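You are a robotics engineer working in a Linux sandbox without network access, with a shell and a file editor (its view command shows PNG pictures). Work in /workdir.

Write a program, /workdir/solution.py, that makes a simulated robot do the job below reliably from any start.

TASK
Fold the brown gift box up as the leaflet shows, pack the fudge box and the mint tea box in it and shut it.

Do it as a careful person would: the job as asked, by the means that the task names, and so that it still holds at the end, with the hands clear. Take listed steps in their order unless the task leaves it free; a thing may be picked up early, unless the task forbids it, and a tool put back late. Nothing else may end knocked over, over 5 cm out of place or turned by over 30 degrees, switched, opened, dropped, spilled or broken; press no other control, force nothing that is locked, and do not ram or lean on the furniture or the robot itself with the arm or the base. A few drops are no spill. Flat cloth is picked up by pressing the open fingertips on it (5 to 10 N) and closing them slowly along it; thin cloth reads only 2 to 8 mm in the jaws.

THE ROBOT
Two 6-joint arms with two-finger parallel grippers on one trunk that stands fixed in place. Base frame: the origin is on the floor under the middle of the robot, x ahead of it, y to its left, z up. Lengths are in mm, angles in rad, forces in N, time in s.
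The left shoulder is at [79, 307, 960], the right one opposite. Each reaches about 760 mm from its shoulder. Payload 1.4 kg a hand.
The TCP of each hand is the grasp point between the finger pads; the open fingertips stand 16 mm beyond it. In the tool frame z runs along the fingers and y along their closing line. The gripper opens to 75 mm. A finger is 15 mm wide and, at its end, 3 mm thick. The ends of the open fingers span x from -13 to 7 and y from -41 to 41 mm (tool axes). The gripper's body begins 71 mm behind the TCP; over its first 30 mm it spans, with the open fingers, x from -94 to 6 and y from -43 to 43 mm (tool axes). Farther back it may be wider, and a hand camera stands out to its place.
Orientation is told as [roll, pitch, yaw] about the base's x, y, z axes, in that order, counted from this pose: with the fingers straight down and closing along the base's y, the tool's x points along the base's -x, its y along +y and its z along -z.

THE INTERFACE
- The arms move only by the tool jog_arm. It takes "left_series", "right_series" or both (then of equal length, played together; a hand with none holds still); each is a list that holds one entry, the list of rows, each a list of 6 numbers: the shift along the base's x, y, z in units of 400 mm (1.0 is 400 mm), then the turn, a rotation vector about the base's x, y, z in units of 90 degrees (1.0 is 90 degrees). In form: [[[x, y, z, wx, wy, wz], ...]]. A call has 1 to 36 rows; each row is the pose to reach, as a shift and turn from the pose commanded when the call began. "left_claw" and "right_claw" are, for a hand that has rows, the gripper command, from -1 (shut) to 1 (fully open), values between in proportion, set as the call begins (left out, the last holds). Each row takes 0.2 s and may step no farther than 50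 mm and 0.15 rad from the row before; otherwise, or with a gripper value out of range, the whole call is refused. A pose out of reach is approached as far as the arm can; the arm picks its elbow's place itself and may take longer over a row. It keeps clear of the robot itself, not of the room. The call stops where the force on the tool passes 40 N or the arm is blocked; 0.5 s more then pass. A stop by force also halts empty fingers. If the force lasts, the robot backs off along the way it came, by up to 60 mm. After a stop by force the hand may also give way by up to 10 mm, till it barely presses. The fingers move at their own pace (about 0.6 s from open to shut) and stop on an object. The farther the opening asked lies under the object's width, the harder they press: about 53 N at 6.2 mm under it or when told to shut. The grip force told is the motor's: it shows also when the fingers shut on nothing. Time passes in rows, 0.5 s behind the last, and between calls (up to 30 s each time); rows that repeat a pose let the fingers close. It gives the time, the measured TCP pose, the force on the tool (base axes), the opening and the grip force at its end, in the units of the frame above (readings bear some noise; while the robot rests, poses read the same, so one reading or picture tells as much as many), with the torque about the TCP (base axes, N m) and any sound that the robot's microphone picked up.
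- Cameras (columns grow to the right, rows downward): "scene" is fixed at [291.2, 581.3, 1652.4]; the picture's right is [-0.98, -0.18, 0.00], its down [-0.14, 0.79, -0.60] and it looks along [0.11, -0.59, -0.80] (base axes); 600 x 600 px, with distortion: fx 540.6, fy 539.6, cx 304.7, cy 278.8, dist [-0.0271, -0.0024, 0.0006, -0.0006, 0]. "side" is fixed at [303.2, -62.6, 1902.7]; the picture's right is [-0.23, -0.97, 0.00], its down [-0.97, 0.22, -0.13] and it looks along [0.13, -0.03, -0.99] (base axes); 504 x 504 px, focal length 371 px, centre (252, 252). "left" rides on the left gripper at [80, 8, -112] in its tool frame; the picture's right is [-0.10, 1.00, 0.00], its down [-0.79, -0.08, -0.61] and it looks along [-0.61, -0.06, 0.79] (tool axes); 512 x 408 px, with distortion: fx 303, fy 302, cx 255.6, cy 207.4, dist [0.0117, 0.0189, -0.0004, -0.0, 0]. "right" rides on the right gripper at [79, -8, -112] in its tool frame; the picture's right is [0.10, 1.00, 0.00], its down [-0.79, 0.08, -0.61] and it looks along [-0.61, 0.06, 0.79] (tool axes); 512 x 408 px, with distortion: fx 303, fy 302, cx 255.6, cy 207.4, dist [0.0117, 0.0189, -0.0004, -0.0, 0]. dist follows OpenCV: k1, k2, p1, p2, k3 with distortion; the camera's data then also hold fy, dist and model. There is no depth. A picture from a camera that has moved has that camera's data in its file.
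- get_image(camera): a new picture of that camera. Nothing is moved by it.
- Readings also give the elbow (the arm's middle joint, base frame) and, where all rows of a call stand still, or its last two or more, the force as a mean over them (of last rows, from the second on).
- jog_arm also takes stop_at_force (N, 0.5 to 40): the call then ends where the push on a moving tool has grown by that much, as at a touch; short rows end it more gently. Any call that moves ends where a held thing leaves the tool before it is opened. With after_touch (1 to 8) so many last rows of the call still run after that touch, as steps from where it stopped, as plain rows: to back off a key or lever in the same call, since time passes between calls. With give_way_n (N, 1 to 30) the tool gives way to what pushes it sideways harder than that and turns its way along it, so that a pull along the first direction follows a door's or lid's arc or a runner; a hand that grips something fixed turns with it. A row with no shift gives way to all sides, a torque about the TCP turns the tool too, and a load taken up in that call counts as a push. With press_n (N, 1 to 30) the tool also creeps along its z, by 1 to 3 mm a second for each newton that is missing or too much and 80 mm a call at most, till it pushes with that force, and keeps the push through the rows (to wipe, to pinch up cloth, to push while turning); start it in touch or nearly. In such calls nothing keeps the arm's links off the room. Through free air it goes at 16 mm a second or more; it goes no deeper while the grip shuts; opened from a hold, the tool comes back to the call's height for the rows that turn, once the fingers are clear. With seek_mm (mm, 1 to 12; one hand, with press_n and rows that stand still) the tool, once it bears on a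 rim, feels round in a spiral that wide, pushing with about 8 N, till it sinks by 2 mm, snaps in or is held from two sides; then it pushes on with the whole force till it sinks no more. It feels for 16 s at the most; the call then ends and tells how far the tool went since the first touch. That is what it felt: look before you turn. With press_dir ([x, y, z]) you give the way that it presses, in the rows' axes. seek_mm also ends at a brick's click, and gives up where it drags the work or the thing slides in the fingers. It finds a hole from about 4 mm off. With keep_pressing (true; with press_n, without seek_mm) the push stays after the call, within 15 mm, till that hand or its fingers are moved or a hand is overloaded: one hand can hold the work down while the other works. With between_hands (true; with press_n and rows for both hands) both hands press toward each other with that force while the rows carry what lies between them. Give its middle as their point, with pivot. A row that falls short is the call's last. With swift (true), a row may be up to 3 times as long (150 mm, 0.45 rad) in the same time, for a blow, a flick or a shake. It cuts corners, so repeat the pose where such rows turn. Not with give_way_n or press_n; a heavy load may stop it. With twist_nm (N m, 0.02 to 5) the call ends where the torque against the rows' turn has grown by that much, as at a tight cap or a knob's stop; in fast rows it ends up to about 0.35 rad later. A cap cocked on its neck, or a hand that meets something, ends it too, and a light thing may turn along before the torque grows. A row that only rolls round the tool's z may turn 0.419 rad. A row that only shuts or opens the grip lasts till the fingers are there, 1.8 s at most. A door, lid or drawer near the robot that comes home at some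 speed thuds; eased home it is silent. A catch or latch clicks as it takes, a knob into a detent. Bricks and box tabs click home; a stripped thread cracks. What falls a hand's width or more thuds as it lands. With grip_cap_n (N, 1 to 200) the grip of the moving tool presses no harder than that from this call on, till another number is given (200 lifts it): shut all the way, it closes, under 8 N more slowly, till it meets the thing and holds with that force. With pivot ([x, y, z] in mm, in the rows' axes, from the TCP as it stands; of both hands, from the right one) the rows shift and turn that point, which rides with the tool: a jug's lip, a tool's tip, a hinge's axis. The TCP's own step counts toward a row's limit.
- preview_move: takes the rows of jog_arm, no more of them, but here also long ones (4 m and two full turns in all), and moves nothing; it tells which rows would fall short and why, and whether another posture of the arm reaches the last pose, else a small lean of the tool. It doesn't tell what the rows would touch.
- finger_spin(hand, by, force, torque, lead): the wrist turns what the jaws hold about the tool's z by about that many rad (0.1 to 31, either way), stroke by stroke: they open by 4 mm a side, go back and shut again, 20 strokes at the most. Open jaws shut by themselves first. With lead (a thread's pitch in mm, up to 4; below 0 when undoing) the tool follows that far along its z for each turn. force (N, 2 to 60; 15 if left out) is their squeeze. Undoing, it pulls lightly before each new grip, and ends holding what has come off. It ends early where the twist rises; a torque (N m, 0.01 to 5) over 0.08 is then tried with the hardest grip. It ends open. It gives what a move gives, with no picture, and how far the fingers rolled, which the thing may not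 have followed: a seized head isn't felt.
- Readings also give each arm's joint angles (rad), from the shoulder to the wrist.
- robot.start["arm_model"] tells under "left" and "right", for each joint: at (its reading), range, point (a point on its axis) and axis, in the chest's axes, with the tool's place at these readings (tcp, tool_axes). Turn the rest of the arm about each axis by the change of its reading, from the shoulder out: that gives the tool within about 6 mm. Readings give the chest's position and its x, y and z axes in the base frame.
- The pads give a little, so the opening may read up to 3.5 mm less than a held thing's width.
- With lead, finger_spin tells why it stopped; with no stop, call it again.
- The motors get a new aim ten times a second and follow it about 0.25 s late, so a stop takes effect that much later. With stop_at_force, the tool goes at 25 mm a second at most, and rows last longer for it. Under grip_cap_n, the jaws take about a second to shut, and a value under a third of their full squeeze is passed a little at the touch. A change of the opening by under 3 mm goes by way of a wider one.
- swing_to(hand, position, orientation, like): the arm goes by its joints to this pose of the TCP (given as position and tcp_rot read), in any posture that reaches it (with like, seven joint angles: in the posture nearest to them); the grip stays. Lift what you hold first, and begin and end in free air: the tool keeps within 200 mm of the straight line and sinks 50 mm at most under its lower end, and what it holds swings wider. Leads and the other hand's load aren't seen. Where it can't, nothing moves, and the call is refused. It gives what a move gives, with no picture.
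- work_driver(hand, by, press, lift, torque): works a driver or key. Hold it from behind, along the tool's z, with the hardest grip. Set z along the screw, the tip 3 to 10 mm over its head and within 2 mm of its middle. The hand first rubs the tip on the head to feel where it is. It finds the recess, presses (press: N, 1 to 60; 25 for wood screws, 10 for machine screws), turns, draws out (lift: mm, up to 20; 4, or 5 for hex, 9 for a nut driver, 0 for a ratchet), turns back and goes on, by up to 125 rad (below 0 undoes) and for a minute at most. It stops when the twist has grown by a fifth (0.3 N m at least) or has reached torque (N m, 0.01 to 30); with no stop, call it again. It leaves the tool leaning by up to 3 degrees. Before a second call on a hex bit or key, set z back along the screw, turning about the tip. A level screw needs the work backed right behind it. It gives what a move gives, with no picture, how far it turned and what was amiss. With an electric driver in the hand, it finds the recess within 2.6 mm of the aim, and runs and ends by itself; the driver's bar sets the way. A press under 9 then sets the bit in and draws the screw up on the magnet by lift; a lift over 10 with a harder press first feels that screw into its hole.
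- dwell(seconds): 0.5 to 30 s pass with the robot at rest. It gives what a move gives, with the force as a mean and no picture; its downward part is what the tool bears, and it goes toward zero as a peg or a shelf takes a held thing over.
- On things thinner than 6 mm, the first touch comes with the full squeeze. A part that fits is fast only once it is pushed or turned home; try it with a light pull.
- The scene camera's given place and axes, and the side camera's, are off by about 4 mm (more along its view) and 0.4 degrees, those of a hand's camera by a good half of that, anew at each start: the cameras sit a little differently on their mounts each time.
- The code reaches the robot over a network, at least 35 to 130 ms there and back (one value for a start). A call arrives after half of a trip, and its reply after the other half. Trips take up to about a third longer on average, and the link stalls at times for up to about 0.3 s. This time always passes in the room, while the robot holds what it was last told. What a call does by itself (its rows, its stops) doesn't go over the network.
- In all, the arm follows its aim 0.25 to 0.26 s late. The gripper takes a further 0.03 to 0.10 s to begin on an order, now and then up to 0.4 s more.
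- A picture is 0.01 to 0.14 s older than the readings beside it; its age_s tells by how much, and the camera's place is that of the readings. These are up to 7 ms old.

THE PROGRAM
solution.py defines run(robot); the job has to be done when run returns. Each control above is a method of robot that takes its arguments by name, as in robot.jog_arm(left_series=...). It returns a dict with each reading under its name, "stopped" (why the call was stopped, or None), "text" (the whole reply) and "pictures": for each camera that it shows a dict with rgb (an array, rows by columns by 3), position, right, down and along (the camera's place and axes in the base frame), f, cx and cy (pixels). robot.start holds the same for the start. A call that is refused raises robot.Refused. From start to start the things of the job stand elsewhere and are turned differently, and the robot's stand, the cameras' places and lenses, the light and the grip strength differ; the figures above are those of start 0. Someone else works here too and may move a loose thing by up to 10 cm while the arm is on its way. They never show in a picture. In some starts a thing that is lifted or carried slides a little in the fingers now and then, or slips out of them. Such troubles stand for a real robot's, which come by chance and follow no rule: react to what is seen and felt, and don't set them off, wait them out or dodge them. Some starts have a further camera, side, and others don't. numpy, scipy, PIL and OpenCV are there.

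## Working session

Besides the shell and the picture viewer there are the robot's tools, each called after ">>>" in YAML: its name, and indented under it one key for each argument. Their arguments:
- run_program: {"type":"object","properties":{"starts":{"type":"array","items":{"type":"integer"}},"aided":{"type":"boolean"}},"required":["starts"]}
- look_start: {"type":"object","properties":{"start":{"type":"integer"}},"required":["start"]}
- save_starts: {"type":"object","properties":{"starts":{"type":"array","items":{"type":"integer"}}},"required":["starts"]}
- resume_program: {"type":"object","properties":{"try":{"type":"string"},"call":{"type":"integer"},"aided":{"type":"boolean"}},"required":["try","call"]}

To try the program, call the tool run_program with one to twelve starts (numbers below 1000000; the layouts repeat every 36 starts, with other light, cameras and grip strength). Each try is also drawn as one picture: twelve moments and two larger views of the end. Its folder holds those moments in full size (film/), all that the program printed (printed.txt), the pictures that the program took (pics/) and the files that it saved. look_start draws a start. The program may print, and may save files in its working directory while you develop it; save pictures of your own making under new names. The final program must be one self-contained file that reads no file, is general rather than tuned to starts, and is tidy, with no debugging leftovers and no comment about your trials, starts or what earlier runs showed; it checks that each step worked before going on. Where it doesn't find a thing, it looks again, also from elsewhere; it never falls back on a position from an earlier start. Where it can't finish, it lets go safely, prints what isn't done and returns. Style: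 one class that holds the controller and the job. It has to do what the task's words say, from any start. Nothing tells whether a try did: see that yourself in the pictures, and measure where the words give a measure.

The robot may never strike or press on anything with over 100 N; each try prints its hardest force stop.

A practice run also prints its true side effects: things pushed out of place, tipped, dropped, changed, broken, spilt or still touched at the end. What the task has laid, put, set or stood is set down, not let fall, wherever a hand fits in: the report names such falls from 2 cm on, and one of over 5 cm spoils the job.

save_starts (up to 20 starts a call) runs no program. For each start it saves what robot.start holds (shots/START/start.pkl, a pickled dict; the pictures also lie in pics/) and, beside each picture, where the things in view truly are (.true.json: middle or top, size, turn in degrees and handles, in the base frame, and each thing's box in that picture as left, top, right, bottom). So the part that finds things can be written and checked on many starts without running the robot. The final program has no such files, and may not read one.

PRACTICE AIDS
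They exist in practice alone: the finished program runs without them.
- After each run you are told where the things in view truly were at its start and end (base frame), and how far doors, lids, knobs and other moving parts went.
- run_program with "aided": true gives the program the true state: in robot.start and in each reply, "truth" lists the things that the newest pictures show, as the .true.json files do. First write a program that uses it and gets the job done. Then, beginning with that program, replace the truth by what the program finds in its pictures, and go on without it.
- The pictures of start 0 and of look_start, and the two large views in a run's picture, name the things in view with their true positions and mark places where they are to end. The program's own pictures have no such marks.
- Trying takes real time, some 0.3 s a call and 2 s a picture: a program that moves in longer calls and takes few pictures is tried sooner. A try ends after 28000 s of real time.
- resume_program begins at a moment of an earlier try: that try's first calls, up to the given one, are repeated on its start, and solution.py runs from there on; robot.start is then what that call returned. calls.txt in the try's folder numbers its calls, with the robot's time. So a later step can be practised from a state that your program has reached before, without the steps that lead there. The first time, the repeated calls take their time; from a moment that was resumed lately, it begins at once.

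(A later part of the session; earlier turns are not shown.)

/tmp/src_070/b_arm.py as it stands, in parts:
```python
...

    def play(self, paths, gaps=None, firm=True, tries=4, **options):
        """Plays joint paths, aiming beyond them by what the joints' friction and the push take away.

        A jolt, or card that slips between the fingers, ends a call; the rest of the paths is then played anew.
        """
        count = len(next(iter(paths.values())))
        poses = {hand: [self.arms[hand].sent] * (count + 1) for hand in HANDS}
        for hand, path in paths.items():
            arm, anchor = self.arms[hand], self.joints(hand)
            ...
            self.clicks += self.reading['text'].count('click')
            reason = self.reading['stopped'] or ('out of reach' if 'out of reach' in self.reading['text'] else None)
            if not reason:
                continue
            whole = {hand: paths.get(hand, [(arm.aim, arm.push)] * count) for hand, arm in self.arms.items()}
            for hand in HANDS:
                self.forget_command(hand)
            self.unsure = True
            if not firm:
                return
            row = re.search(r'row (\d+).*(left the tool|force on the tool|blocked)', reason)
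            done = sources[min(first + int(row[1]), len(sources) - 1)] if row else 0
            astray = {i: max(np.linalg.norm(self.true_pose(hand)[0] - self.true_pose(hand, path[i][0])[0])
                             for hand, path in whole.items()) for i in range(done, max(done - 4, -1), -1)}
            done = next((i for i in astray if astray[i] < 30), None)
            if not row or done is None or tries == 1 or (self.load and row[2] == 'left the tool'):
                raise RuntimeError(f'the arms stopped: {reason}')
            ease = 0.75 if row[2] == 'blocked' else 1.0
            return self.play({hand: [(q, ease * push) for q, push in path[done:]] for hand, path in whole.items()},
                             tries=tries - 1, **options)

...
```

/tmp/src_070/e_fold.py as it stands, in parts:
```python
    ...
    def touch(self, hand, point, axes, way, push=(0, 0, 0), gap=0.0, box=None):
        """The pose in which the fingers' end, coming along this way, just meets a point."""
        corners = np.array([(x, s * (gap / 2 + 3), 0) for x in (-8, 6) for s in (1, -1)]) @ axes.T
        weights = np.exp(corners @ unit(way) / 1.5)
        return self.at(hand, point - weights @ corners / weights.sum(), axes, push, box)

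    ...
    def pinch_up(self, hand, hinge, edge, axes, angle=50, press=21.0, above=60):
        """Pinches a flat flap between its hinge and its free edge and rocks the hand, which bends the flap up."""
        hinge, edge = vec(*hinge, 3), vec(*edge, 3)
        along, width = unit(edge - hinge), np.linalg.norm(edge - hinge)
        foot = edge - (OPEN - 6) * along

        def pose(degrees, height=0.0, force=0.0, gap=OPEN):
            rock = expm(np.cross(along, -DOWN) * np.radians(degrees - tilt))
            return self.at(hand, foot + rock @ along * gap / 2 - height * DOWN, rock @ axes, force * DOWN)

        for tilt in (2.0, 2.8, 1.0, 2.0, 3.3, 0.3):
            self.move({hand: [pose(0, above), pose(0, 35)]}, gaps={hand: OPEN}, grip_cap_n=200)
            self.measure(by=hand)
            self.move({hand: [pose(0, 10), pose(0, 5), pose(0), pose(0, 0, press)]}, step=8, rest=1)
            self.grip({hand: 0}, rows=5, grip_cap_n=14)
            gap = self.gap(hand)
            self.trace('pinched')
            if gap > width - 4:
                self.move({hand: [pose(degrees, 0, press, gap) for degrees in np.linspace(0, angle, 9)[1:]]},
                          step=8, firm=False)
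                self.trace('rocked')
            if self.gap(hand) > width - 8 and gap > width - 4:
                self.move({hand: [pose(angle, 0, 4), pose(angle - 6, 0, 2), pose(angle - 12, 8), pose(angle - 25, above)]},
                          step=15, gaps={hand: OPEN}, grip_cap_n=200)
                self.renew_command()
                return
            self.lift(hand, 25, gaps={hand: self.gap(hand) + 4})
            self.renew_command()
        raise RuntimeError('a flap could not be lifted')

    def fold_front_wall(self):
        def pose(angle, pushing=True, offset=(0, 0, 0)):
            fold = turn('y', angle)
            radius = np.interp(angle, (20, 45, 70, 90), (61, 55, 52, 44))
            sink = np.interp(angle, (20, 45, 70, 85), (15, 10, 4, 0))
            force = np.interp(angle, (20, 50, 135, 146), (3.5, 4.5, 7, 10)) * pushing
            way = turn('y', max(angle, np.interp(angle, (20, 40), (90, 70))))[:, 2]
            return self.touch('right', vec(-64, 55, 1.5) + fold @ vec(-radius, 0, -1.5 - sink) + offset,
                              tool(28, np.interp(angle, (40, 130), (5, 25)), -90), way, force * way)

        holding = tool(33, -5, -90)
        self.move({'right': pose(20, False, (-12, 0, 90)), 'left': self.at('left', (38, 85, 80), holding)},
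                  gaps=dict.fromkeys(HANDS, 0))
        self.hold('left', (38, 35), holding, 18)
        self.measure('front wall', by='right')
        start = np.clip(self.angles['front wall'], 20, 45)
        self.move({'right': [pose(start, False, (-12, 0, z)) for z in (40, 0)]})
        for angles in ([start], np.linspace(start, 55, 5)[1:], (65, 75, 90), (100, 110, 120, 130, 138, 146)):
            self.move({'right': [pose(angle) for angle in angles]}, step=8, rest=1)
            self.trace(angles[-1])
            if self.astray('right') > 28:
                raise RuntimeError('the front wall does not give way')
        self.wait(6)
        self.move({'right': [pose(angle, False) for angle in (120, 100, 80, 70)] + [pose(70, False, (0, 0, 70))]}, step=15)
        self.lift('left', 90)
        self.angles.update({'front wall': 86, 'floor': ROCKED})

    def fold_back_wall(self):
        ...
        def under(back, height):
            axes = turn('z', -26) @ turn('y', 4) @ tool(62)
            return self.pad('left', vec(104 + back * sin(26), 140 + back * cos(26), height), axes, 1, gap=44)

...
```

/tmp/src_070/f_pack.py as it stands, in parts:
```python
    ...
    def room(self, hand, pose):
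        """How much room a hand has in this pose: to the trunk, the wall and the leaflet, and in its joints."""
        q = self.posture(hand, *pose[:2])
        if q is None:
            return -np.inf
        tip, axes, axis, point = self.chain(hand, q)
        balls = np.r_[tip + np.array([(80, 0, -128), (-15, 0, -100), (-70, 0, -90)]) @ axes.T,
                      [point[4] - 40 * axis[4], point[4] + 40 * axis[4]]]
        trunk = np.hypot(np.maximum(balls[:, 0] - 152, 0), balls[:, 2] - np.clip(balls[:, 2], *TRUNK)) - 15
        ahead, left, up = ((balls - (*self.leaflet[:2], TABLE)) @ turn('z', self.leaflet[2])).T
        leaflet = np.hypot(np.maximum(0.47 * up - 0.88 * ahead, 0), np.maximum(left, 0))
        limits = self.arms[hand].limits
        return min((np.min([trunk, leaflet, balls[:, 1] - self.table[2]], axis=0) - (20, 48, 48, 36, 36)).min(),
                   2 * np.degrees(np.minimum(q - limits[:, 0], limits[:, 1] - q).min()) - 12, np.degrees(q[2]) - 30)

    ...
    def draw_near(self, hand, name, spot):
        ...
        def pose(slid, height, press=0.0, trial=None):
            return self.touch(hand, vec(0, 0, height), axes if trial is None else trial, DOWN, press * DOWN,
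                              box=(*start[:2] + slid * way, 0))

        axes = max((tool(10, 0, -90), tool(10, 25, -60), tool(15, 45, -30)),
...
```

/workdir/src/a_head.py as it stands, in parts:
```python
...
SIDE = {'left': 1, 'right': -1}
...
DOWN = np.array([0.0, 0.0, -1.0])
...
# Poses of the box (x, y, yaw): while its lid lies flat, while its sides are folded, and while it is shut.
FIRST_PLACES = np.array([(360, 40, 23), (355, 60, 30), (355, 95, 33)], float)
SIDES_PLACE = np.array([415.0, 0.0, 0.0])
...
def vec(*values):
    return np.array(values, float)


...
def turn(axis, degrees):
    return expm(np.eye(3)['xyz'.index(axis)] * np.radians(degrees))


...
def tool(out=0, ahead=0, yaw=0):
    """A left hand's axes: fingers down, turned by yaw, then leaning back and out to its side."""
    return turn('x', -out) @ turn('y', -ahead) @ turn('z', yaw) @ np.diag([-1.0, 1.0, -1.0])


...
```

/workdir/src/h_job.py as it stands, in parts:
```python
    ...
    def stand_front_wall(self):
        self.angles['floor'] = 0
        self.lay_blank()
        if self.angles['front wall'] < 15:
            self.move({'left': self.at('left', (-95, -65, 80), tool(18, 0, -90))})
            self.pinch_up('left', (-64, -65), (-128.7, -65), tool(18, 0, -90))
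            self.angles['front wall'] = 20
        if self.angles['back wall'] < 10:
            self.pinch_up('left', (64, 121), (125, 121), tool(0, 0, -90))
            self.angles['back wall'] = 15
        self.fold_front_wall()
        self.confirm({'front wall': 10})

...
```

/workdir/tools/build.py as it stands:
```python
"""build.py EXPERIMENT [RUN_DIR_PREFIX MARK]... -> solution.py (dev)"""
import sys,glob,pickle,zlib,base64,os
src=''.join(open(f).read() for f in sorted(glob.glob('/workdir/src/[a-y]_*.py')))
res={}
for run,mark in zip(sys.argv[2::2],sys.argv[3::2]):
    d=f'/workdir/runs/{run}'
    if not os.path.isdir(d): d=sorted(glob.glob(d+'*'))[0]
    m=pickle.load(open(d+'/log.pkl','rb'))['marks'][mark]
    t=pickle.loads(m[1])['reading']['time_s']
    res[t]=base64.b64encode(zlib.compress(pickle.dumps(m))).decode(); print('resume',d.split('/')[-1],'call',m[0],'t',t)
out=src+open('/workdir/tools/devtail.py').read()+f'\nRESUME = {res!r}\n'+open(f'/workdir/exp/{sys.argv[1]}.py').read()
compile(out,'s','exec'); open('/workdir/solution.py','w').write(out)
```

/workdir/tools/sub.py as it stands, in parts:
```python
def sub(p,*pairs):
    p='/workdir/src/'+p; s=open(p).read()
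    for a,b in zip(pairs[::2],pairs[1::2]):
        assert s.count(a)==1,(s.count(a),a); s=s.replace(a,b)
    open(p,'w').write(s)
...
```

```bash
cd /workdir && python3 - <<'EOF'
import sys; sys.path.insert(0,'tools')
from sub import *
sub('f_pack.py',"np.degrees(q[2]) - 30)","np.degrees(q[2]) - 40)",
"""            return self.touch(hand, vec(0, 0, height), axes if trial is None else trial, DOWN, press * DOWN,
                              box=(*start[:2] + slid * way, 0))
""","""            push = press * vec(0.4 * way[0], 0.4 * SIDE[hand] * way[1], -1) if slid else press * DOWN
            return self.touch(hand, vec(0, 0, height), axes if trial is None else trial, DOWN, push,
                              box=(*start[:2] + slid * way, 0))
""")
sub('a_head.py',"[(360, 40, 23), (355, 60, 30)","[(358, 35, 25), (355, 60, 30)")
sub('e_fold.py',
"""            axes = turn('z', -26) @ turn('y', 4) @ tool(62)
""","""            axes = turn('z', -min(26, self.box[2] + 2)) @ turn('y', 4) @ tool(62)
""",
"""        start = np.clip(self.angles['front wall'], 20, 45)
""","""        if self.angles['front wall'] < 15:
            raise RuntimeError('the front wall lies too flat to get under it')
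        start = np.clip(self.angles['front wall'], 20, 45)
""",
"step=8, firm=False)","step=8, slips=True)")
sub('b_arm.py',"firm=True, tries=4","slips=False, tries=4",
"""            if not firm:
                return
""","""            if slips and 'left the tool' in reason:
                return
""",
"""                             tries=tries - 1, **options)""","""                             slips=slips, tries=tries - 1, **options)""")
EOF
grep -n "firm" src/*.py; cat /tmp/d4.py; cat /tmp/d5.py
```

```text
src/h_job.py:18:    def confirm(self, undone, least=-0.45):
src/h_job.py:107:        self.confirm({'front wall': 10})
src/h_job.py:113:        self.confirm({'back wall': 30})
src/h_job.py:130:        self.confirm({f'{hand} {wall} ear': 0 for wall in ('back', 'front')})
src/h_job.py:137:        self.confirm({hand + ' outer wall': 10})
src/h_job.py:173:        self.confirm({hand + ' lid wing': 0})
src/h_job.py:188:        self.confirm({'lid': 52}, 0.4)
"""dry run of the job on a layout"""
import sys; sys.path.insert(0,'/workdir/tools')
from chk import *
LAY=pickle.load(open('/workdir/tools/lay.pkl','rb'))
def job(s,verbose=True,chk=True):
    box,table,leaflet,items=LAY[s]; g=dry(14); g.robot.Refused=KeyError
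    g=watch(g,verbose) if chk else g; g.measure=lambda *a,**k:1.0
    g.box=box.copy(); g.table=table; g.leaflet=leaflet if s!=28 else vec(590,-15,-5); T={k:v.copy() for k,v in items.items()}
    g.gap=lambda h:67.; g.trace=lambda t:None; g.renew_command=lambda:None; g.look_at_table=lambda:[0]; g.shows=lambda *a:1
    g.items=T; g.find_item=lambda n,v:None; g.look=lambda n:None; g.fit_item=lambda n,v,c,x,s:(x,1.); g.check_grip=g.check_card=lambda *a:None
    g.in_hand=lambda *a:vec(0,0,-9)
    def li(h,n): g.move({h: g.at(h, (-10, 25, 135), tool(5, 10, -90))}); return np.zeros((2,3))
    g.look_inside=li; ph=g.press_home
    def p(h):
        try: ph(h)
        except RuntimeError as e:
            if 'click' not in str(e): raise
        g.angles.update({'back wall': 88, 'front wall': 88, f'{h} outer wall': 90, f'{h} wall top': 80,f'{h} inner wall': 100})
    g.press_home=p; g.hover(S.PARK); return g
if __name__=='__main__':
    g=job(int(sys.argv[1]))
    for st in g.steps()[1:]:
        print('==',st[0],g.robot.rows*.2); st[1](*st[2:])
    print(g.robot.rows*.2)
import sys; sys.path.insert(0,'/tmp')
from d4 import *
for s in map(int,sys.argv[1:]):
    g=job(s,chk=False); log=[]
    st,dr,dn=g.store,g.drag,g.draw_near
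    def store(h,n,spot): log.append(f'{n[0]}{g.items[n].round().astype(int)}->{spot[:2].astype(int)}'); st(h,n,spot)
    def drag(p): log.append(f'D{p.round().astype(int)}'); dr(p)
    def near(*a): log.append('near'); dn(*a)
    g.store,g.drag,g.draw_near=store,drag,near
    try:
        g.lay_blank(); log.append('|'); g.box=S.SIDES_PLACE.copy(); g.angles.update({k:90 for k in g.angles if 'lid' not in k and k not in('floor','tuck flap')})
        for h,n in zip(S.HANDS,S.ITEMS): g.pack_item(h,n)
    except RuntimeError as e: import traceback; log.append(f'ERR {e} '+str([f.name for f in traceback.extract_tb(e.__traceback__)][1:]))
    print(s,' '.join(log),flush=True)
```

```bash
cd /workdir && (python3 /tmp/d5.py $(seq 0 17) > /tmp/o1.txt 2>&1 & python3 /tmp/d5.py $(seq 18 35) > /tmp/o2.txt 2>&1; wait); cat /tmp/o1.txt /tmp/o2.txt | sed 's/\[ */[/g; s/  */ /g' | cut -c1-220
```

```text
0 f[576 158 -78]->[500 425] D[358 35 25] |
1 f[536 290 -54]->[500 425] D[358 35 25] |
2 f[356 313 -23]->[380 425] m[397 -330 -53]->[380 -425] D[358 35 25] |
3 f[479 410 -79]->[460 425] m[450 -286 29]->[460 -425] D[327 103 7] D[355 60 30] |
4 m[538 -272 -41]->[500 -425] D[358 35 25] |
5 m[481 -359 46]->[500 -425] D[408 1 -1] D[358 35 25] | f[693 220 -70]->[500 325] near f[605 268 -70]->[500 325]
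6 f[459 365 72]->[460 425] m[497 -298 76]->[500 -425] D[358 35 25] |
7 f[448 362 -26]->[460 425] m[463 -243 -78]->[460 -425] D[358 35 25] |
8 m[451 -321 7]->[460 -425] D[358 35 25] |
9 f[533 368 -9]->[500 425] m[417 -338 -21]->[420 -425] D[358 35 25] |
10 f[330 394 41]->[380 425] m[400 -264 -23]->[380 -425] D[358 35 25] |
11 f[417 340 -6]->[420 425] m[465 -266 -53]->[460 -425] D[358 35 25] |
12 f[377 242 -47]->[380 425] m[356 -399 58]->[380 -425] D[358 35 25] |
13 f[472 282 70]->[460 425] m[417 -381 -62]->[420 -425] D[358 35 25] |
14 D[358 35 25] | f[209 333 -4]->[380 325] m[247 -374 -35]->[380 -365]
15 m[452 -168 -66]->[500 -405] D[358 35 25] |
16 f[410 310 -37]->[420 425] D[358 35 25] |
17 f[323 254 -54]->[380 425] D[358 35 25] | m[261 -462 -34]->[380 -465]
18 f[584 173 -66]->[500 425] D[358 35 25] |
19 f[620 135 -9]->[500 425] D[358 35 25] |
20 f[450 238 -35]->[460 425] D[358 35 25] |
21 f[410 326 -30]->[420 425] m[344 -316 88]->[380 -425] D[358 35 25] |
22 f[509 391 36]->[500 425] D[358 35 25] |
23 f[680 230 -62]->[500 425] near D[358 35 25] | f[612 303 -62]->[500 325]
24 f[515 403 -86]->[500 425] m[340 -227 -38]->[500 -405] D[358 35 25] |
25 f[382 287 -5]->[380 425] D[358 35 25] |
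26 D[358 35 25] |
27 f[286 289 69]->[380 425] D[366 -7 1] D[358 35 25] |
28 D[290 110 -85] D[290 110 -46] D[290 110 -8] D[290 110 30] D[355 60 30] | m[250 -340 -45]->[380 -345]
29 f[542 251 32]->[500 425] D[358 35 25] |
30 f[542 283 -53]->[500 425] m[316 -291 -8]->[380 -425] D[358 35 25] |
31 f[362 352 20]->[380 425] m[338 -282 -31]->[380 -425] D[358 35 25] |
32 m[296 -254 6]->[380 -425] D[358 35 25] | f[636 338 76]->[500 345] near
33 m[454 -134 13]->[460 -425] D[358 35 25] |
34 f[284 217 22]->[380 425] D[358 35 25] |
35 f[534 337 31]->[500 425] D[358 35 25] |
```

```bash
cd /workdir && cat exp/all.py && python3 tools/build.py all && rm -rf /tmp/src_076 && cp -r src /tmp/src_076
```

```text
def experiment(g):
    g.run_from(0)
```

>>> run_program:
  starts: [1,5,23,28,32,3,9,12]
  aided: true

```text
start 1: the program ran to its end; ended at 845 s after 503 calls; force stops 2, the hardest at 40 N; side effects: none; picture: runs/076_start1/film.png
truly, at the start (base frame, mm): brown gift box middle [330.0, -16.0, 741.0], turned -78.0 degrees; fudge box middle [536.0, 290.0, 750.0], turned -54.0 degrees; brown gift box inside top [334.0, -15.0, 743.0], turned -78.0 degrees; mint tea box middle [236.0, -504.0, 750.0], turned 99.0 degrees; brown gift box right inner wall middle [373.0, -218.0, 741.0], turned to 0.0 degrees (shut 90.0, open 0.0); brown gift box right wall top middle [365.0, -184.0, 741.0], turned to 0.0 degrees (shut 90.0, open 0.0); brown gift box right front ear middle [263.0, -161.0, 741.0], turned to -0.0 degrees (shut 90.0, open 0.0); brown gift box right outer wall middle [358.0, -149.0, 741.0], turned to 0.0 degrees (shut 90.0, open 0.0); brown gift box right back ear middle [450.0, -122.0, 741.0], turned to 0.0 degrees (shut 90.0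, open 0.0); brown gift box front wall middle [236.0, -36.0, 741.0], turned to 0.0 degrees (shut 90.0, open 0.0); brown gift box back wall middle [424.0, 4.0, 741.0], turned to -0.0 degrees (shut 90.0, open 0.0); brown gift box right lid wing middle [542.0, -90.0, 741.0], turned to 0.0 degrees (shut 90.0, open 0.0); brown gift box left inner wall middle [287.0, 187.0, 741.0], turned to 0.0 degrees (shut 90.0, open 0.0); brown gift box left wall top middle [294.0, 153.0, 741.0], turned to 0.0 degrees (shut 90.0, open 0.0); box leaflet middle [639.0, -415.0, 873.0], turned -95.0 degrees; brown gift box lid middle [517.0, 24.0, 741.0], turned to -0.0 degrees (shut 90.0, open 0.0)
truly, at the end (base frame, mm): brown gift box left wall top middle [411.0, 103.0, 807.0], turned to 78.6 degrees (shut 90.0, open 0.0); brown gift box right wall top middle [407.0, -97.0, 807.0], turned to 80.0 degrees (shut 90.0, open 0.0); box leaflet middle [639.0, -415.0, 873.0], turned -95.0 degrees; brown gift box left outer wall middle [411.0, 107.0, 774.0], turned to 89.7 degrees (shut 90.0, open 0.0); brown gift box left front ear middle [373.0, 104.0, 775.0], turned to 89.6 degrees (shut 90.0, open 0.0); brown gift box right outer wall middle [407.0, -100.0, 774.0], turned to 89.7 degrees (shut 90.0, open 0.0); brown gift box right front ear middle [369.0, -96.0, 775.0], turned to 89.6 degrees (shut 90.0, open 0.0); brown gift box left inner wall middle [411.0, 100.0, 776.0], turned to 100.7 degrees (shut 90.0, open 0.0); brown gift box left lid wing middle [411.0, 96.0, 780.0], turned to 89.1 degrees (shut 90.0, open 0.0); brown gift box right inner wall middle [407.0, -93.0, 776.0], turned to 99.3 degrees (shut 90.0, open 0.0); brown gift box lid middle [409.0, 3.0, 804.0], turned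 to 90.9 degrees (shut 90.0, open 0.0); brown gift box front wall middle [343.0, 5.0, 774.0], turned to 85.9 degrees (shut 90.0, open 0.0); brown gift box tuck flap middle [347.0, 5.0, 773.0], turned to 88.6 degrees (shut 90.0, open 0.0); brown gift box back wall middle [472.0, 2.0, 774.0], turned to 91.2 degrees (shut 90.0, open 0.0)
truly, parts that move: brown gift box right inner wall turns from 90 (shut) to 0 (open) degrees: 0 at the start, 0 to 128.1 on the way, 99.3 at the end; brown gift box right wall top turns from 90 (shut) to 0 (open) degrees: 0 at the start, -0.3 to 82.2 on the way, 80 at the end; brown gift box right front ear turns from 90 (shut) to 0 (open) degrees: -0 at the start, -17.1 to 160.5 on the way, 89.6 at the end; brown gift box right outer wall turns from 90 (shut) to 0 (open) degrees: 0 at the start, -0.2 to 90.8 on the way, 89.7 at the end; brown gift box right back ear turns from 90 (shut) to 0 (open) degrees: 0 at the start, -7.5 to 152.4 on the way, 89.6 at the end; brown gift box front wall turns from 90 (shut) to 0 (open) degrees: 0 at the start, 0 to 142.6 on the way, 85.9 at the end; brown gift box back wall turns from 90 (shut) to 0 (open) degrees: -0 at the start, -0.1 to 144.5 on the way, 91.2 at the end; brown gift box right lid wing turns from 90 (shut) to 0 (open) degrees: 0 at the start, 0 to 153.6 on the way, 89.9 at the end
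DONE

start 5: the program ran to its end; ended at 382 s after 234 calls; force stops 2, the hardest at 40 N; side effects: none; picture: runs/076_start5/film.png
truly, at the start (base frame, mm): brown gift box middle [458.0, -34.0, 741.0], turned -117.0 degrees; fudge box middle [693.0, 220.0, 750.0], turned -70.0 degrees; brown gift box inside top [462.0, -36.0, 743.0], turned -117.0 degrees; mint tea box middle [481.0, -359.0, 750.0], turned -134.0 degrees; brown gift box right inner wall middle [365.0, -219.0, 741.0], turned to 0.0 degrees (shut 90.0, open 0.0); brown gift box right wall top middle [381.0, -187.0, 741.0], turned to 0.0 degrees (shut 90.0, open 0.0); brown gift box left front ear middle [431.0, 124.0, 741.0], turned to -0.0 degrees (shut 90.0, open 0.0); brown gift box right outer wall middle [397.0, -155.0, 741.0], turned to 0.0 degrees (shut 90.0, open 0.0)
truly, at the end (base frame, mm): brown gift box middle [367.0, 44.0, 742.0], turned -67.0 degrees; fudge box middle [657.0, 252.0, 750.0], turned -69.0 degrees; brown gift box inside top [370.0, 46.0, 743.0], turned -67.0 degrees; mint tea box middle [532.0, -401.0, 750.0], turned -136.0 degrees; brown gift box right inner wall middle [448.0, -146.0, 742.0], turned to 0.4 degrees (shut 90.0, open 0.0); brown gift box left inner wall middle [285.0, 235.0, 742.0], turned to 0.3 degrees (shut 90.0, open 0.0); brown gift box left back ear middle [404.0, 200.0, 742.0], turned to -0.0 degrees (shut 90.0, open 0.0); brown gift box right wall top middle [434.0, -114.0, 742.0], turned to -0.3 degrees (shut 90.0, open 0.0); brown gift box right front ear middle [329.0, -112.0, 742.0], turned to -0.0 degrees (shut 90.0, open 0.0); brown gift box left wall top middle [299.0, 202.0, 742.0], turned to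 -0.3 degrees (shut 90.0, open 0.0); brown gift box left lid wing middle [498.0, 227.0, 742.0], turned to 0.0 degrees (shut 90.0, open 0.0); brown gift box right outer wall middle [420.0, -81.0, 742.0], turned to 0.0 degrees (shut 90.0, open 0.0); brown gift box left outer wall middle [313.0, 169.0, 742.0], turned to 0.0 degrees (shut 90.0, open 0.0); brown gift box right back ear middle [505.0, -37.0, 742.0], turned to 0.0 degrees (shut 90.0, open 0.0); brown gift box left front ear middle [228.0, 125.0, 742.0], turned to 0.1 degrees (shut 90.0, open 0.0); brown gift box back wall middle [455.0, 82.0, 742.0], turned to 0.0 degrees (shut 90.0, open 0.0)
truly, parts that move: brown gift box right inner wall turns from 90 (shut) to 0 (open) degrees: 0 at the start, 0 to 0.4 on the way, 0.4 at the end; brown gift box right wall top turns from 90 (shut) to 0 (open) degrees: 0 at the start, -0.4 to 0 on the way, -0.3 at the end; brown gift box left front ear turns from 90 (shut) to 0 (open) degrees: -0 at the start, -0 to 0.1 on the way, 0.1 at the end; brown gift box right outer wall turns from 90 (shut) to 0 (open) degrees: 0 at the start, 0 to 0 on the way, 0 at the end; brown gift box right back ear turns from 90 (shut) to 0 (open) degrees: 0 at the start, 0 to 0 on the way, 0 at the end; brown gift box right front ear turns from 90 (shut) to 0 (open) degrees: -0 at the start, -0 to -0 on the way, -0 at the end; brown gift box right lid wing turns from 90 (shut) to 0 (open) degrees: 0 at the start, 0 to 0 on the way, 0 at the end; brown gift box left inner wall turns from 90 (shut) to 0 (open) degrees: 0 at the start, 0 to 0.3 on the way, 0.3 at the end
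[1 #75 check_grip<pick<store: the mint tea box is not in the hand] [2 #196 pick<store<make_room: the left arm cannot reach [655. 264. 777.]] [2 #216 pick<store<make_room: the left arm cannot reach [649. 269. 777.]] [2 #229 pick<store<make_room: the left arm cannot reach [647. 270. 777.]] GAVE UP

start 23: the program ran to its end; ended at 829 s after 523 calls; force stops 1, the hardest at 40 N; side effects: none; picture: runs/076_start23/film.png
truly, at the start (base frame, mm): brown gift box middle [462.0, 1.0, 741.0], turned -90.0 degrees; fudge box middle [680.0, 230.0, 750.0], turned -62.0 degrees; brown gift box inside top [466.0, 1.0, 743.0], turned -90.0 degrees; mint tea box middle [552.0, -319.0, 750.0], turned 64.0 degrees; brown gift box left front ear middle [367.0, 131.0, 741.0], turned to -0.0 degrees (shut 90.0, open 0.0); brown gift box left wall top middle [463.0, 173.0, 741.0], turned to 0.0 degrees (shut 90.0, open 0.0); brown gift box left inner wall middle [463.0, 208.0, 741.0], turned to 0.0 degrees (shut 90.0, open 0.0); brown gift box left outer wall middle [463.0, 137.0, 741.0], turned to 0.0 degrees (shut 90.0, open 0.0); brown gift box front wall middle [365.0, 2.0, 741.0], turned to 0.0 degrees (shut 90.0, open 0.0); brown gift box left back ear middle [558.0, 129.0, 741.0], turned to 0.0 degrees (shut 90.0, open 0.0); brown gift box back wall middle [558.0, 0.0, 741.0], turned to -0.0 degrees (shut 90.0, open 0.0); brown gift box right front ear middle [365.0, -127.0, 741.0], turned to -0.0 degrees (shut 90.0, open 0.0); brown gift box left lid wing middle [655.0, 116.0, 741.0], turned to 0.0 degrees (shut 90.0, open 0.0); brown gift box right inner wall middle [460.0, -206.0, 741.0], turned to 0.0 degrees (shut 90.0, open 0.0);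 brown gift box right outer wall middle [460.0, -135.0, 741.0], turned to 0.0 degrees (shut 90.0, open 0.0); brown gift box lid middle [653.0, 0.0, 741.0], turned to -0.0 degrees (shut 90.0, open 0.0)
truly, at the end (base frame, mm): brown gift box middle [394.0, -3.0, 741.0], turned -96.0 degrees; brown gift box right wall top middle [383.0, -102.0, 807.0], turned to 78.4 degrees (shut 90.0, open 0.0); brown gift box left wall top middle [405.0, 97.0, 807.0], turned to 79.8 degrees (shut 90.0, open 0.0); brown gift box right outer wall middle [383.0, -106.0, 774.0], turned to 89.7 degrees (shut 90.0, open 0.0); brown gift box left outer wall middle [405.0, 100.0, 774.0], turned to 89.7 degrees (shut 90.0, open 0.0); brown gift box right inner wall middle [384.0, -99.0, 776.0], turned to 100.8 degrees (shut 90.0, open 0.0); brown gift box right lid wing middle [384.0, -95.0, 780.0], turned to 89.1 degrees (shut 90.0, open 0.0); brown gift box left inner wall middle [404.0, 93.0, 776.0], turned to 99.4 degrees (shut 90.0, open 0.0); brown gift box lid middle [394.0, -3.0, 804.0], turned to 90.9 degrees (shut 90.0, open 0.0); brown gift box front wall middle [329.0, 4.0, 774.0], turned to 87.1 degrees (shut 90.0, open 0.0); brown gift box tuck flap middle [333.0, 4.0, 773.0], turned to 88.6 degrees (shut 90.0, open 0.0); brown gift box back wall middle [457.0, -9.0, 774.0], turned to 91.2 degrees (shut 90.0, open 0.0); box leaflet middle [804.0, -321.0, 873.0], turned -92.0 degrees
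truly, parts that move: brown gift box left front ear turns from 90 (shut) to 0 (open) degrees: -0 at the start, -24.3 to 155.5 on the way, 89.6 at the end; brown gift box left wall top turns from 90 (shut) to 0 (open) degrees: 0 at the start, -1.3 to 81.1 on the way, 79.8 at the end; brown gift box left inner wall turns from 90 (shut) to 0 (open) degrees: 0 at the start, 0 to 128.8 on the way, 99.4 at the end; brown gift box left outer wall turns from 90 (shut) to 0 (open) degrees: 0 at the start, -0.2 to 90.4 on the way, 89.7 at the end; brown gift box front wall turns from 90 (shut) to 0 (open) degrees: 0 at the start, 0 to 145.2 on the way, 87.1 at the end; brown gift box left back ear turns from 90 (shut) to 0 (open) degrees: 0 at the start, -17.6 to 150.1 on the way, 89.6 at the end; brown gift box back wall turns from 90 (shut) to 0 (open) degrees: -0 at the start, -0.1 to 145.3 on the way, 91.2 at the end; brown gift box right front ear turns from 90 (shut) to 0 (open) degrees: -0 at the start, -24.3 to 157.4 on the way, 89.6 at the end
DONE

start 28: the program ran to its end; ended at 792 s after 520 calls; force stops 13, the hardest at 50 N; side effects: none; picture: runs/076_start28/film.png
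truly, at the start (base frame, mm): brown gift box middle [356.0, 68.0, 741.0], turned -175.0 degrees; fudge box middle [451.0, 451.0, 750.0], turned 36.0 degrees; brown gift box inside top [356.0, 64.0, 743.0], turned -175.0 degrees; mint tea box middle [250.0, -340.0, 750.0], turned -45.0 degrees; brown gift box front wall middle [347.0, 164.0, 741.0], turned to 0.0 degrees (shut 90.0, open 0.0); brown gift box right front ear middle [219.0, 151.0, 741.0], turned to -0.0 degrees (shut 90.0, open 0.0); brown gift box right lid wing middle [258.0, -134.0, 741.0], turned to 0.0 degrees (shut 90.0, open 0.0); brown gift box left front ear middle [475.0, 175.0, 741.0], turned to -0.0 degrees (shut 90.0, open 0.0); brown gift box right back ear middle [237.0, -39.0, 741.0], turned to 0.0 degrees (shut 90.0, open 0.0); brown gift box lid middle [374.0, -122.0, 741.0], turned to 0.0 degrees (shut 90.0, open 0.0); brown gift box back wall middle [365.0, -28.0, 741.0], turned to -0.0 degrees (shut 90.0, open 0.0); brown gift box right outer wall middle [221.0, 55.0, 741.0], turned to -0.0 degrees (shut 90.0, open 0.0); brown gift box left outer wall middle [491.0, 81.0, 741.0], turned to 0.0 degrees (shut 90.0, open 0.0); brown gift box right wall top middle [185.0, 52.0, 741.0], turned to 0.0 degrees (shut 90.0, open 0.0); brown gift box tuck flap middle [383.0, -213.0, 741.0], turned to -0.0 degrees (shut 90.0, open 0.0); brown gift box left wall top middle [527.0, 84.0, 741.0], turned to 0.0 degrees (shut 90.0, open 0.0)
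truly, at the end (base frame, mm): brown gift box middle [442.0, 6.0, 741.0], turned -90.0 degrees; fudge box middle [451.0, 451.0, 750.0], turned 36.0 degrees; brown gift box inside top [446.0, 6.0, 743.0], turned -90.0 degrees; mint tea box middle [250.0, -340.0, 750.0], turned -45.0 degrees; brown gift box left lid wing middle [521.0, 122.0, 869.0], turned to -9.2 degrees (shut 90.0, open 0.0); brown gift box right lid wing middle [517.0, -110.0, 870.0], turned to 0.1 degrees (shut 90.0, open 0.0); brown gift box left wall top middle [442.0, 107.0, 806.0], turned to 91.3 degrees (shut 90.0, open 0.0); brown gift box right wall top middle [441.0, -94.0, 807.0], turned to 83.3 degrees (shut 90.0, open 0.0); brown gift box left outer wall middle [442.0, 110.0, 774.0], turned to 89.6 degrees (shut 90.0, open 0.0); brown gift box left inner wall middle [442.0, 103.0, 774.0], turned to 88.1 degrees (shut 90.0, open 0.0); brown gift box right outer wall middle [441.0, -97.0, 774.0], turned to 89.6 degrees (shut 90.0, open 0.0); box leaflet middle [639.0, -212.0, 873.0], turned -100.0 degrees; brown gift box left back ear middle [480.0, 107.0, 775.0], turned to 89.5 degrees (shut 90.0, open 0.0); brown gift box right inner wall middle [441.0, -90.0, 775.0], turned to 96.1 degrees (shut 90.0, open 0.0); brown gift box right back ear middle [479.0, -94.0, 775.0], turned to 89.5 degrees (shut 90.0, open 0.0); brown gift box tuck flap middle [525.0, 6.0, 959.0], turned to 0.1 degrees (shut 90.0, open 0.0)
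truly, parts that move: brown gift box front wall turns from 90 (shut) to 0 (open) degrees: 0 at the start, -0.4 to 144.6 on the way, 89.6 at the end; brown gift box right front ear turns from 90 (shut) to 0 (open) degrees: -0 at the start, -22.5 to 154.6 on the way, 89.5 at the end; brown gift box right lid wing turns from 90 (shut) to 0 (open) degrees: 0 at the start, 0 to 0.5 on the way, 0.1 at the end; brown gift box left front ear turns from 90 (shut) to 0 (open) degrees: -0 at the start, -22.5 to 159.5 on the way, 89.6 at the end; brown gift box right back ear turns from 90 (shut) to 0 (open) degrees: 0 at the start, -19.3 to 154 on the way, 89.5 at the end; brown gift box lid turns from 90 (shut) to 0 (open) degrees: 0 at the start, -2.8 to 0 on the way, -0.4 at the end; brown gift box back wall turns from 90 (shut) to 0 (open) degrees: -0 at the start, -0.1 to 144.5 on the way, 85.1 at the end; brown gift box right outer wall turns from 90 (shut) to 0 (open) degrees: -0 at the start, -0.1 to 90.5 on the way, 89.6 at the end
[2 #146 fold_front_wall<stand_front_wall: the front wall does not give way] [11 #443 press_home<lock_side: the arms stopped: stopped in row 5 (left hand): the force on the tool passed its limit at ] [11 #478 press_home<lock_side: the arms stopped: stopped in row 4 (left hand): the force on the tool passed its limit at ] [11 #513 press_home<lock_side: the arms stopped: stopped in row 4 (left hand): the force on the tool passed its limit at ] GAVE UP

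start 32: the program ran to its end; ended at 960 s after 599 calls; force stops 2, the hardest at 40 N; side effects: none; picture: runs/076_start32/film.png
truly, at the start (base frame, mm): brown gift box middle [387.0, 121.0, 741.0], turned -95.0 degrees; fudge box middle [636.0, 338.0, 750.0], turned -104.0 degrees; brown gift box inside top [391.0, 121.0, 743.0], turned -95.0 degrees; mint tea box middle [296.0, -254.0, 750.0], turned 6.0 degrees; brown gift box right front ear middle [280.0, 2.0, 741.0], turned to -0.0 degrees (shut 90.0, open 0.0); brown gift box right wall top middle [371.0, -50.0, 741.0], turned to 0.0 degrees (shut 90.0, open 0.0); brown gift box right inner wall middle [367.0, -85.0, 741.0], turned to 0.0 degrees (shut 90.0, open 0.0); brown gift box right outer wall middle [374.0, -14.0, 741.0], turned to 0.0 degrees (shut 90.0, open 0.0); brown gift box front wall middle [291.0, 130.0, 741.0], turned to 0.0 degrees (shut 90.0, open 0.0); brown gift box right back ear middle [470.0, -16.0, 741.0], turned to 0.0 degrees (shut 90.0, open 0.0); brown gift box back wall middle [483.0, 112.0, 741.0], turned to -0.0 degrees (shut 90.0, open 0.0); brown gift box left inner wall middle [406.0, 327.0, 741.0], turned to 0.0 degrees (shut 90.0, open 0.0); brown gift box left front ear middle [304.0, 258.0, 741.0], turned to -0.0 degrees (shut 90.0, open 0.0); brown gift box right lid wing middle [568.0, -13.0, 741.0], turned to 0.0 degrees (shut 90.0, open 0.0); brown gift box left wall top middle [403.0, 292.0, 741.0], turned to 0.0 degrees (shut 90.0, open 0.0); brown gift box left outer wall middle [399.0, 257.0, 741.0], turned to 0.0 degrees (shut 90.0, open 0.0)
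truly, at the end (base frame, mm): brown gift box middle [378.0, 22.0, 741.0], turned -68.0 degrees; fudge box middle [616.0, 339.0, 750.0], turned -104.0 degrees; brown gift box inside top [382.0, 23.0, 743.0], turned -68.0 degrees; mint tea box middle [364.0, -420.0, 750.0], turned 0.0 degrees; brown gift box left lid wing middle [393.0, 153.0, 870.0], turned to 1.0 degrees (shut 90.0, open 0.0); brown gift box left wall top middle [340.0, 115.0, 807.0], turned to 79.5 degrees (shut 90.0, open 0.0); brown gift box left outer wall middle [339.0, 118.0, 774.0], turned to 89.7 degrees (shut 90.0, open 0.0); brown gift box left inner wall middle [342.0, 111.0, 776.0], turned to 99.7 degrees (shut 90.0, open 0.0); brown gift box right wall top middle [415.0, -71.0, 807.0], turned to 79.7 degrees (shut 90.0, open 0.0); brown gift box right lid wing middle [481.0, -62.0, 870.0], turned to 0.0 degrees (shut 90.0, open 0.0); brown gift box tuck flap middle [436.0, 45.0, 960.0], turned to 0.0 degrees (shut 90.0, open 0.0); box leaflet middle [666.0, -287.0, 873.0], turned -103.0 degrees; brown gift box right outer wall middle [417.0, -74.0, 774.0], turned to 89.7 degrees (shut 90.0, open 0.0); brown gift box lid middle [437.0, 46.0, 869.0], turned to 1.4 degrees (shut 90.0, open 0.0); brown gift box back wall middle [437.0, 46.0, 774.0], turned to 89.4 degrees (shut 90.0, open 0.0); brown gift box front wall middle [319.0, -2.0, 774.0], turned to 90.2 degrees (shut 90.0, open 0.0)
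truly, parts that move: brown gift box right front ear turns from 90 (shut) to 0 (open) degrees: -0 at the start, -22.2 to 163.9 on the way, 89.6 at the end; brown gift box right wall top turns from 90 (shut) to 0 (open) degrees: 0 at the start, -0.2 to 80.9 on the way, 79.7 at the end; brown gift box right inner wall turns from 90 (shut) to 0 (open) degrees: 0 at the start, 0 to 135.6 on the way, 99.6 at the end; brown gift box right outer wall turns from 90 (shut) to 0 (open) degrees: 0 at the start, -0.2 to 90.9 on the way, 89.7 at the end; brown gift box front wall turns from 90 (shut) to 0 (open) degrees: 0 at the start, 0 to 144.5 on the way, 90.2 at the end; brown gift box right back ear turns from 90 (shut) to 0 (open) degrees: 0 at the start, -20.6 to 150.8 on the way, 89.6 at the end; brown gift box back wall turns from 90 (shut) to 0 (open) degrees: -0 at the start, -0.1 to 145 on the way, 89.4 at the end; brown gift box left inner wall turns from 90 (shut) to 0 (open) degrees: 0 at the start, 0 to 129.5 on the way, 99.7 at the end
[12 #529 pack_item: the fudge box cannot be gripped] [12 #567 pack_item: the fudge box cannot be gripped] [12 #594 pick<store<pack_item: the left arm cannot reach [612. 316. 776.]] GAVE UP

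start 3: the program ran to its end; ended at 943 s after 625 calls; force stops 1, the hardest at 40 N; side effects: none; picture: runs/076_start3/film.png
truly, at the start (base frame, mm): brown gift box middle [298.0, 146.0, 741.0], turned -105.0 degrees; fudge box middle [479.0, 410.0, 750.0], turned -79.0 degrees; brown gift box inside top [302.0, 145.0, 743.0], turned -105.0 degrees; mint tea box middle [450.0, -286.0, 750.0], turned 29.0 degrees; brown gift box left inner wall middle [352.0, 346.0, 741.0], turned to 0.0 degrees (shut 90.0, open 0.0); brown gift box left wall top middle [343.0, 312.0, 741.0], turned to 0.0 degrees (shut 90.0, open 0.0); brown gift box left front ear middle [240.0, 295.0, 741.0], turned to -0.0 degrees (shut 90.0, open 0.0); brown gift box left outer wall middle [334.0, 277.0, 741.0], turned to 0.0 degrees (shut 90.0, open 0.0); brown gift box right inner wall middle [244.0, -54.0, 741.0], turned to 0.0 degrees (shut 90.0, open 0.0); box leaflet middle [673.0, -223.0, 873.0], turned -90.0 degrees; brown gift box right wall top middle [253.0, -20.0, 741.0], turned to 0.0 degrees (shut 90.0, open 0.0); brown gift box left back ear middle [424.0, 245.0, 741.0], turned to 0.0 degrees (shut 90.0, open 0.0); brown gift box right back ear middle [356.0, -3.0, 741.0], turned to 0.0 degrees (shut 90.0, open 0.0)
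truly, at the end (base frame, mm): brown gift box right wall top middle [414.0, -97.0, 807.0], turned to 89.6 degrees (shut 90.0, open 0.0); brown gift box left wall top middle [416.0, 104.0, 807.0], turned to 80.6 degrees (shut 90.0, open 0.0); brown gift box right outer wall middle [414.0, -100.0, 774.0], turned to 89.6 degrees (shut 90.0, open 0.0); brown gift box right front ear middle [376.0, -96.0, 775.0], turned to 89.6 degrees (shut 90.0, open 0.0); brown gift box left outer wall middle [416.0, 107.0, 774.0], turned to 89.6 degrees (shut 90.0, open 0.0); brown gift box left front ear middle [378.0, 104.0, 775.0], turned to 89.6 degrees (shut 90.0, open 0.0); brown gift box right inner wall middle [414.0, -93.0, 775.0], turned to 89.8 degrees (shut 90.0, open 0.0); brown gift box left inner wall middle [416.0, 100.0, 776.0], turned to 98.7 degrees (shut 90.0, open 0.0); brown gift box left lid wing middle [416.0, 96.0, 780.0], turned to 89.4 degrees (shut 90.0, open 0.0); box leaflet middle [673.0, -223.0, 873.0], turned -90.0 degrees; brown gift box lid middle [416.0, 3.0, 804.0], turned to 90.9 degrees (shut 90.0, open 0.0); brown gift box tuck flap middle [354.0, 4.0, 773.0], turned to 88.6 degrees (shut 90.0, open 0.0); brown gift box front wall middle [348.0, 4.0, 774.0], turned to 84.8 degrees (shut 90.0, open 0.0); brown gift box back wall middle [479.0, 3.0, 774.0], turned to 91.2 degrees (shut 90.0, open 0.0)
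truly, parts that move: brown gift box left inner wall turns from 90 (shut) to 0 (open) degrees: 0 at the start, 0 to 131.9 on the way, 98.7 at the end; brown gift box left wall top turns from 90 (shut) to 0 (open) degrees: 0 at the start, -0.3 to 82.2 on the way, 80.6 at the end; brown gift box left front ear turns from 90 (shut) to 0 (open) degrees: -0 at the start, -21.6 to 156 on the way, 89.6 at the end; brown gift box left outer wall turns from 90 (shut) to 0 (open) degrees: 0 at the start, -0.2 to 90.5 on the way, 89.6 at the end; brown gift box right inner wall turns from 90 (shut) to 0 (open) degrees: 0 at the start, 0 to 134.5 on the way, 89.8 at the end; brown gift box right wall top turns from 90 (shut) to 0 (open) degrees: 0 at the start, -0.2 to 92.1 on the way, 89.6 at the end; brown gift box left back ear turns from 90 (shut) to 0 (open) degrees: 0 at the start, -15.5 to 154.7 on the way, 89.5 at the end; brown gift box right back ear turns from 90 (shut) to 0 (open) degrees: 0 at the start, -19.5 to 149.3 on the way, 89.5 at the end
[2 #171 fold_front_wall<stand_front_wall: the front wall does not give way] DONE

start 9: the program ran to its end; ended at 1132 s after 762 calls; force stops 1, the hardest at 40 N; side effects: none; picture: runs/076_start9/film.png
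truly, at the start (base frame, mm): brown gift box middle [396.0, -5.0, 741.0], turned -76.0 degrees; fudge box middle [533.0, 368.0, 750.0], turned -9.0 degrees; brown gift box inside top [400.0, -4.0, 743.0], turned -76.0 degrees; mint tea box middle [417.0, -338.0, 750.0], turned 159.0 degrees; brown gift box right front ear middle [334.0, -153.0, 741.0], turned to -0.0 degrees (shut 90.0, open 0.0); brown gift box front wall middle [302.0, -28.0, 741.0], turned to 0.0 degrees (shut 90.0, open 0.0); brown gift box right outer wall middle [428.0, -137.0, 741.0], turned to 0.0 degrees (shut 90.0, open 0.0); brown gift box right wall top middle [437.0, -172.0, 741.0], turned to 0.0 degrees (shut 90.0, open 0.0); brown gift box right inner wall middle [445.0, -206.0, 741.0], turned to 0.0 degrees (shut 90.0, open 0.0); brown gift box left front ear middle [273.0, 97.0, 741.0], turned to -0.0 degrees (shut 90.0, open 0.0); brown gift box right back ear middle [519.0, -107.0, 741.0], turned to 0.0 degrees (shut 90.0, open 0.0); brown gift box back wall middle [490.0, 18.0, 741.0], turned to -0.0 degrees (shut 90.0, open 0.0); brown gift box left outer wall middle [363.0, 127.0, 741.0], turned to 0.0 degrees (shut 90.0, open 0.0); brown gift box left wall top middle [355.0, 162.0, 741.0], turned to 0.0 degrees (shut 90.0, open 0.0); brown gift box left back ear middle [458.0, 142.0, 741.0], turned to 0.0 degrees (shut 90.0, open 0.0); brown gift box left inner wall middle [346.0, 196.0, 741.0], turned to 0.0 degrees (shut 90.0, open 0.0)
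truly, at the end (base frame, mm): brown gift box middle [404.0, -1.0, 741.0], turned -89.0 degrees; brown gift box left wall top middle [402.0, 99.0, 807.0], turned to 79.4 degrees (shut 90.0, open 0.0); brown gift box right wall top middle [406.0, -101.0, 807.0], turned to 78.4 degrees (shut 90.0, open 0.0); brown gift box left outer wall middle [402.0, 102.0, 774.0], turned to 89.7 degrees (shut 90.0, open 0.0); brown gift box right outer wall middle [406.0, -105.0, 774.0], turned to 89.7 degrees (shut 90.0, open 0.0); brown gift box right inner wall middle [406.0, -98.0, 776.0], turned to 100.9 degrees (shut 90.0, open 0.0); box leaflet middle [712.0, -351.0, 873.0], turned -99.0 degrees; brown gift box lid middle [404.0, -1.0, 804.0], turned to 90.9 degrees (shut 90.0, open 0.0); brown gift box front wall middle [339.0, -2.0, 774.0], turned to 87.1 degrees (shut 90.0, open 0.0); brown gift box back wall middle [467.0, 0.0, 774.0], turned to 91.2 degrees (shut 90.0, open 0.0)
truly, parts that move: brown gift box right front ear turns from 90 (shut) to 0 (open) degrees: -0 at the start, -27.9 to 159.1 on the way, 89.6 at the end; brown gift box front wall turns from 90 (shut) to 0 (open) degrees: 0 at the start, 0 to 147 on the way, 87.1 at the end; brown gift box right outer wall turns from 90 (shut) to 0 (open) degrees: 0 at the start, -0.2 to 90.9 on the way, 89.7 at the end; brown gift box right wall top turns from 90 (shut) to 0 (open) degrees: 0 at the start, -0.3 to 80.6 on the way, 78.4 at the end; brown gift box right inner wall turns from 90 (shut) to 0 (open) degrees: 0 at the start, 0 to 134.5 on the way, 100.9 at the end; brown gift box left front ear turns from 90 (shut) to 0 (open) degrees: -0 at the start, -27.9 to 153.5 on the way, 89.6 at the end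; brown gift box right back ear turns from 90 (shut) to 0 (open) degrees: 0 at the start, -19.6 to 152.8 on the way, 89.6 at the end; brown gift box back wall turns from 90 (shut) to 0 (open) degrees: -0 at the start, -0.1 to 144.6 on the way, 91.2 at the end
DONE

start 12: the program ran to its end; ended at 915 s after 617 calls; force stops 0; side effects: none; picture: runs/076_start12/film.png
truly, at the start (base frame, mm): brown gift box middle [292.0, -34.0, 741.0], turned -85.0 degrees; fudge box middle [377.0, 242.0, 750.0], turned 133.0 degrees; brown gift box inside top [296.0, -33.0, 743.0], turned -85.0 degrees; mint tea box middle [356.0, -399.0, 750.0], turned -122.0 degrees; brown gift box left outer wall middle [281.0, 102.0, 741.0], turned to 0.0 degrees (shut 90.0, open 0.0); brown gift box left back ear middle [376.0, 103.0, 741.0], turned to 0.0 degrees (shut 90.0, open 0.0); brown gift box left wall top middle [277.0, 138.0, 741.0], turned to 0.0 degrees (shut 90.0, open 0.0); brown gift box back wall middle [388.0, -25.0, 741.0], turned to -0.0 degrees (shut 90.0, open 0.0); brown gift box left inner wall middle [275.0, 173.0, 741.0], turned to 0.0 degrees (shut 90.0, open 0.0); brown gift box right inner wall middle [310.0, -240.0, 741.0], turned to 0.0 degrees (shut 90.0, open 0.0); brown gift box right wall top middle [307.0, -205.0, 741.0], turned to 0.0 degrees (shut 90.0, open 0.0); brown gift box right outer wall middle [304.0, -169.0, 741.0], turned to 0.0 degrees (shut 90.0, open 0.0); brown gift box left front ear middle [186.0, 87.0, 741.0], turned to -0.0 degrees (shut 90.0, open 0.0); brown gift box left lid wing middle [474.0, 99.0, 741.0], turned to 0.0 degrees (shut 90.0, open 0.0); brown gift box right back ear middle [398.0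, -154.0, 741.0], turned to 0.0 degrees (shut 90.0, open 0.0); brown gift box front wall middle [196.0, -42.0, 741.0], turned to 0.0 degrees (shut 90.0, open 0.0)
truly, at the end (base frame, mm): brown gift box middle [392.0, -2.0, 741.0], turned -91.0 degrees; fudge box middle [395.0, 39.0, 753.0], turned 179.0 degrees; brown gift box inside top [396.0, -2.0, 743.0], turned -91.0 degrees; mint tea box middle [401.0, -44.0, 753.0], turned 179.0 degrees; brown gift box right lid wing middle [434.0, -95.0, 871.0], turned to 88.8 degrees (shut 90.0, open 0.0); brown gift box right wall top middle [390.0, -102.0, 807.0], turned to 79.2 degrees (shut 90.0, open 0.0); brown gift box right inner wall middle [390.0, -98.0, 776.0], turned to 100.0 degrees (shut 90.0, open 0.0); brown gift box right front ear middle [355.0, -101.0, 773.0], turned to 89.6 degrees (shut 90.0, open 0.0); brown gift box lid middle [460.0, -3.0, 869.0], turned to 0.7 degrees (shut 90.0, open 0.0); brown gift box right outer wall middle [390.0, -105.0, 774.0], turned to 89.7 degrees (shut 90.0, open 0.0); brown gift box right back ear middle [426.0, -102.0, 774.0], turned to 89.6 degrees (shut 90.0, open 0.0); brown gift box tuck flap middle [434.0, -3.0, 941.0], turned to 72.4 degrees (shut 90.0, open 0.0); brown gift box front wall middle [328.0, 0.0, 774.0], turned to 90.2 degrees (shut 90.0, open 0.0); brown gift box back wall middle [457.0, -3.0, 774.0], turned to 87.8 degrees (shut 90.0, open 0.0); brown gift box left lid wing middle [438.0, 91.0, 871.0], turned to 86.9 degrees (shut 90.0, open 0.0); brown gift box left wall top middle [395.0, 99.0, 807.0], turned to 79.3 degrees (shut 90.0, open 0.0)
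truly, parts that move: brown gift box left outer wall turns from 90 (shut) to 0 (open) degrees: 0 at the start, -0.2 to 90.5 on the way, 89.7 at the end; brown gift box left back ear turns from 90 (shut) to 0 (open) degrees: 0 at the start, -16.2 to 145.5 on the way, 89.6 at the end; brown gift box left wall top turns from 90 (shut) to 0 (open) degrees: 0 at the start, 0 to 80.3 on the way, 79.3 at the end; brown gift box back wall turns from 90 (shut) to 0 (open) degrees: -0 at the start, -0.1 to 144.7 on the way, 87.8 at the end; brown gift box left inner wall turns from 90 (shut) to 0 (open) degrees: 0 at the start, 0 to 128.4 on the way, 99.9 at the end; brown gift box right inner wall turns from 90 (shut) to 0 (open) degrees: 0 at the start, 0 to 133.8 on the way, 100 at the end; brown gift box right wall top turns from 90 (shut) to 0 (open) degrees: 0 at the start, -1 to 80.9 on the way, 79.2 at the end; brown gift box right outer wall turns from 90 (shut) to 0 (open) degrees: 0 at the start, -0.1 to 90.9 on the way, 89.7 at the end
[13 #434 pick<pack<pack_item: the right arm cannot reach [ 379. -393.  811.]] [13 #447 pick<pack<pack_item: the mint tea box is no longer where it was] [16 #554 lower_lid<shut_lid: the tuck flap slipped from the fingers] [16 #582 bend_flap<shut_lid: the tuck flap does not bend] [16 #617 bend_flap<shut_lid: the tuck flap does not bend] DIED SystemError('enough')
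```

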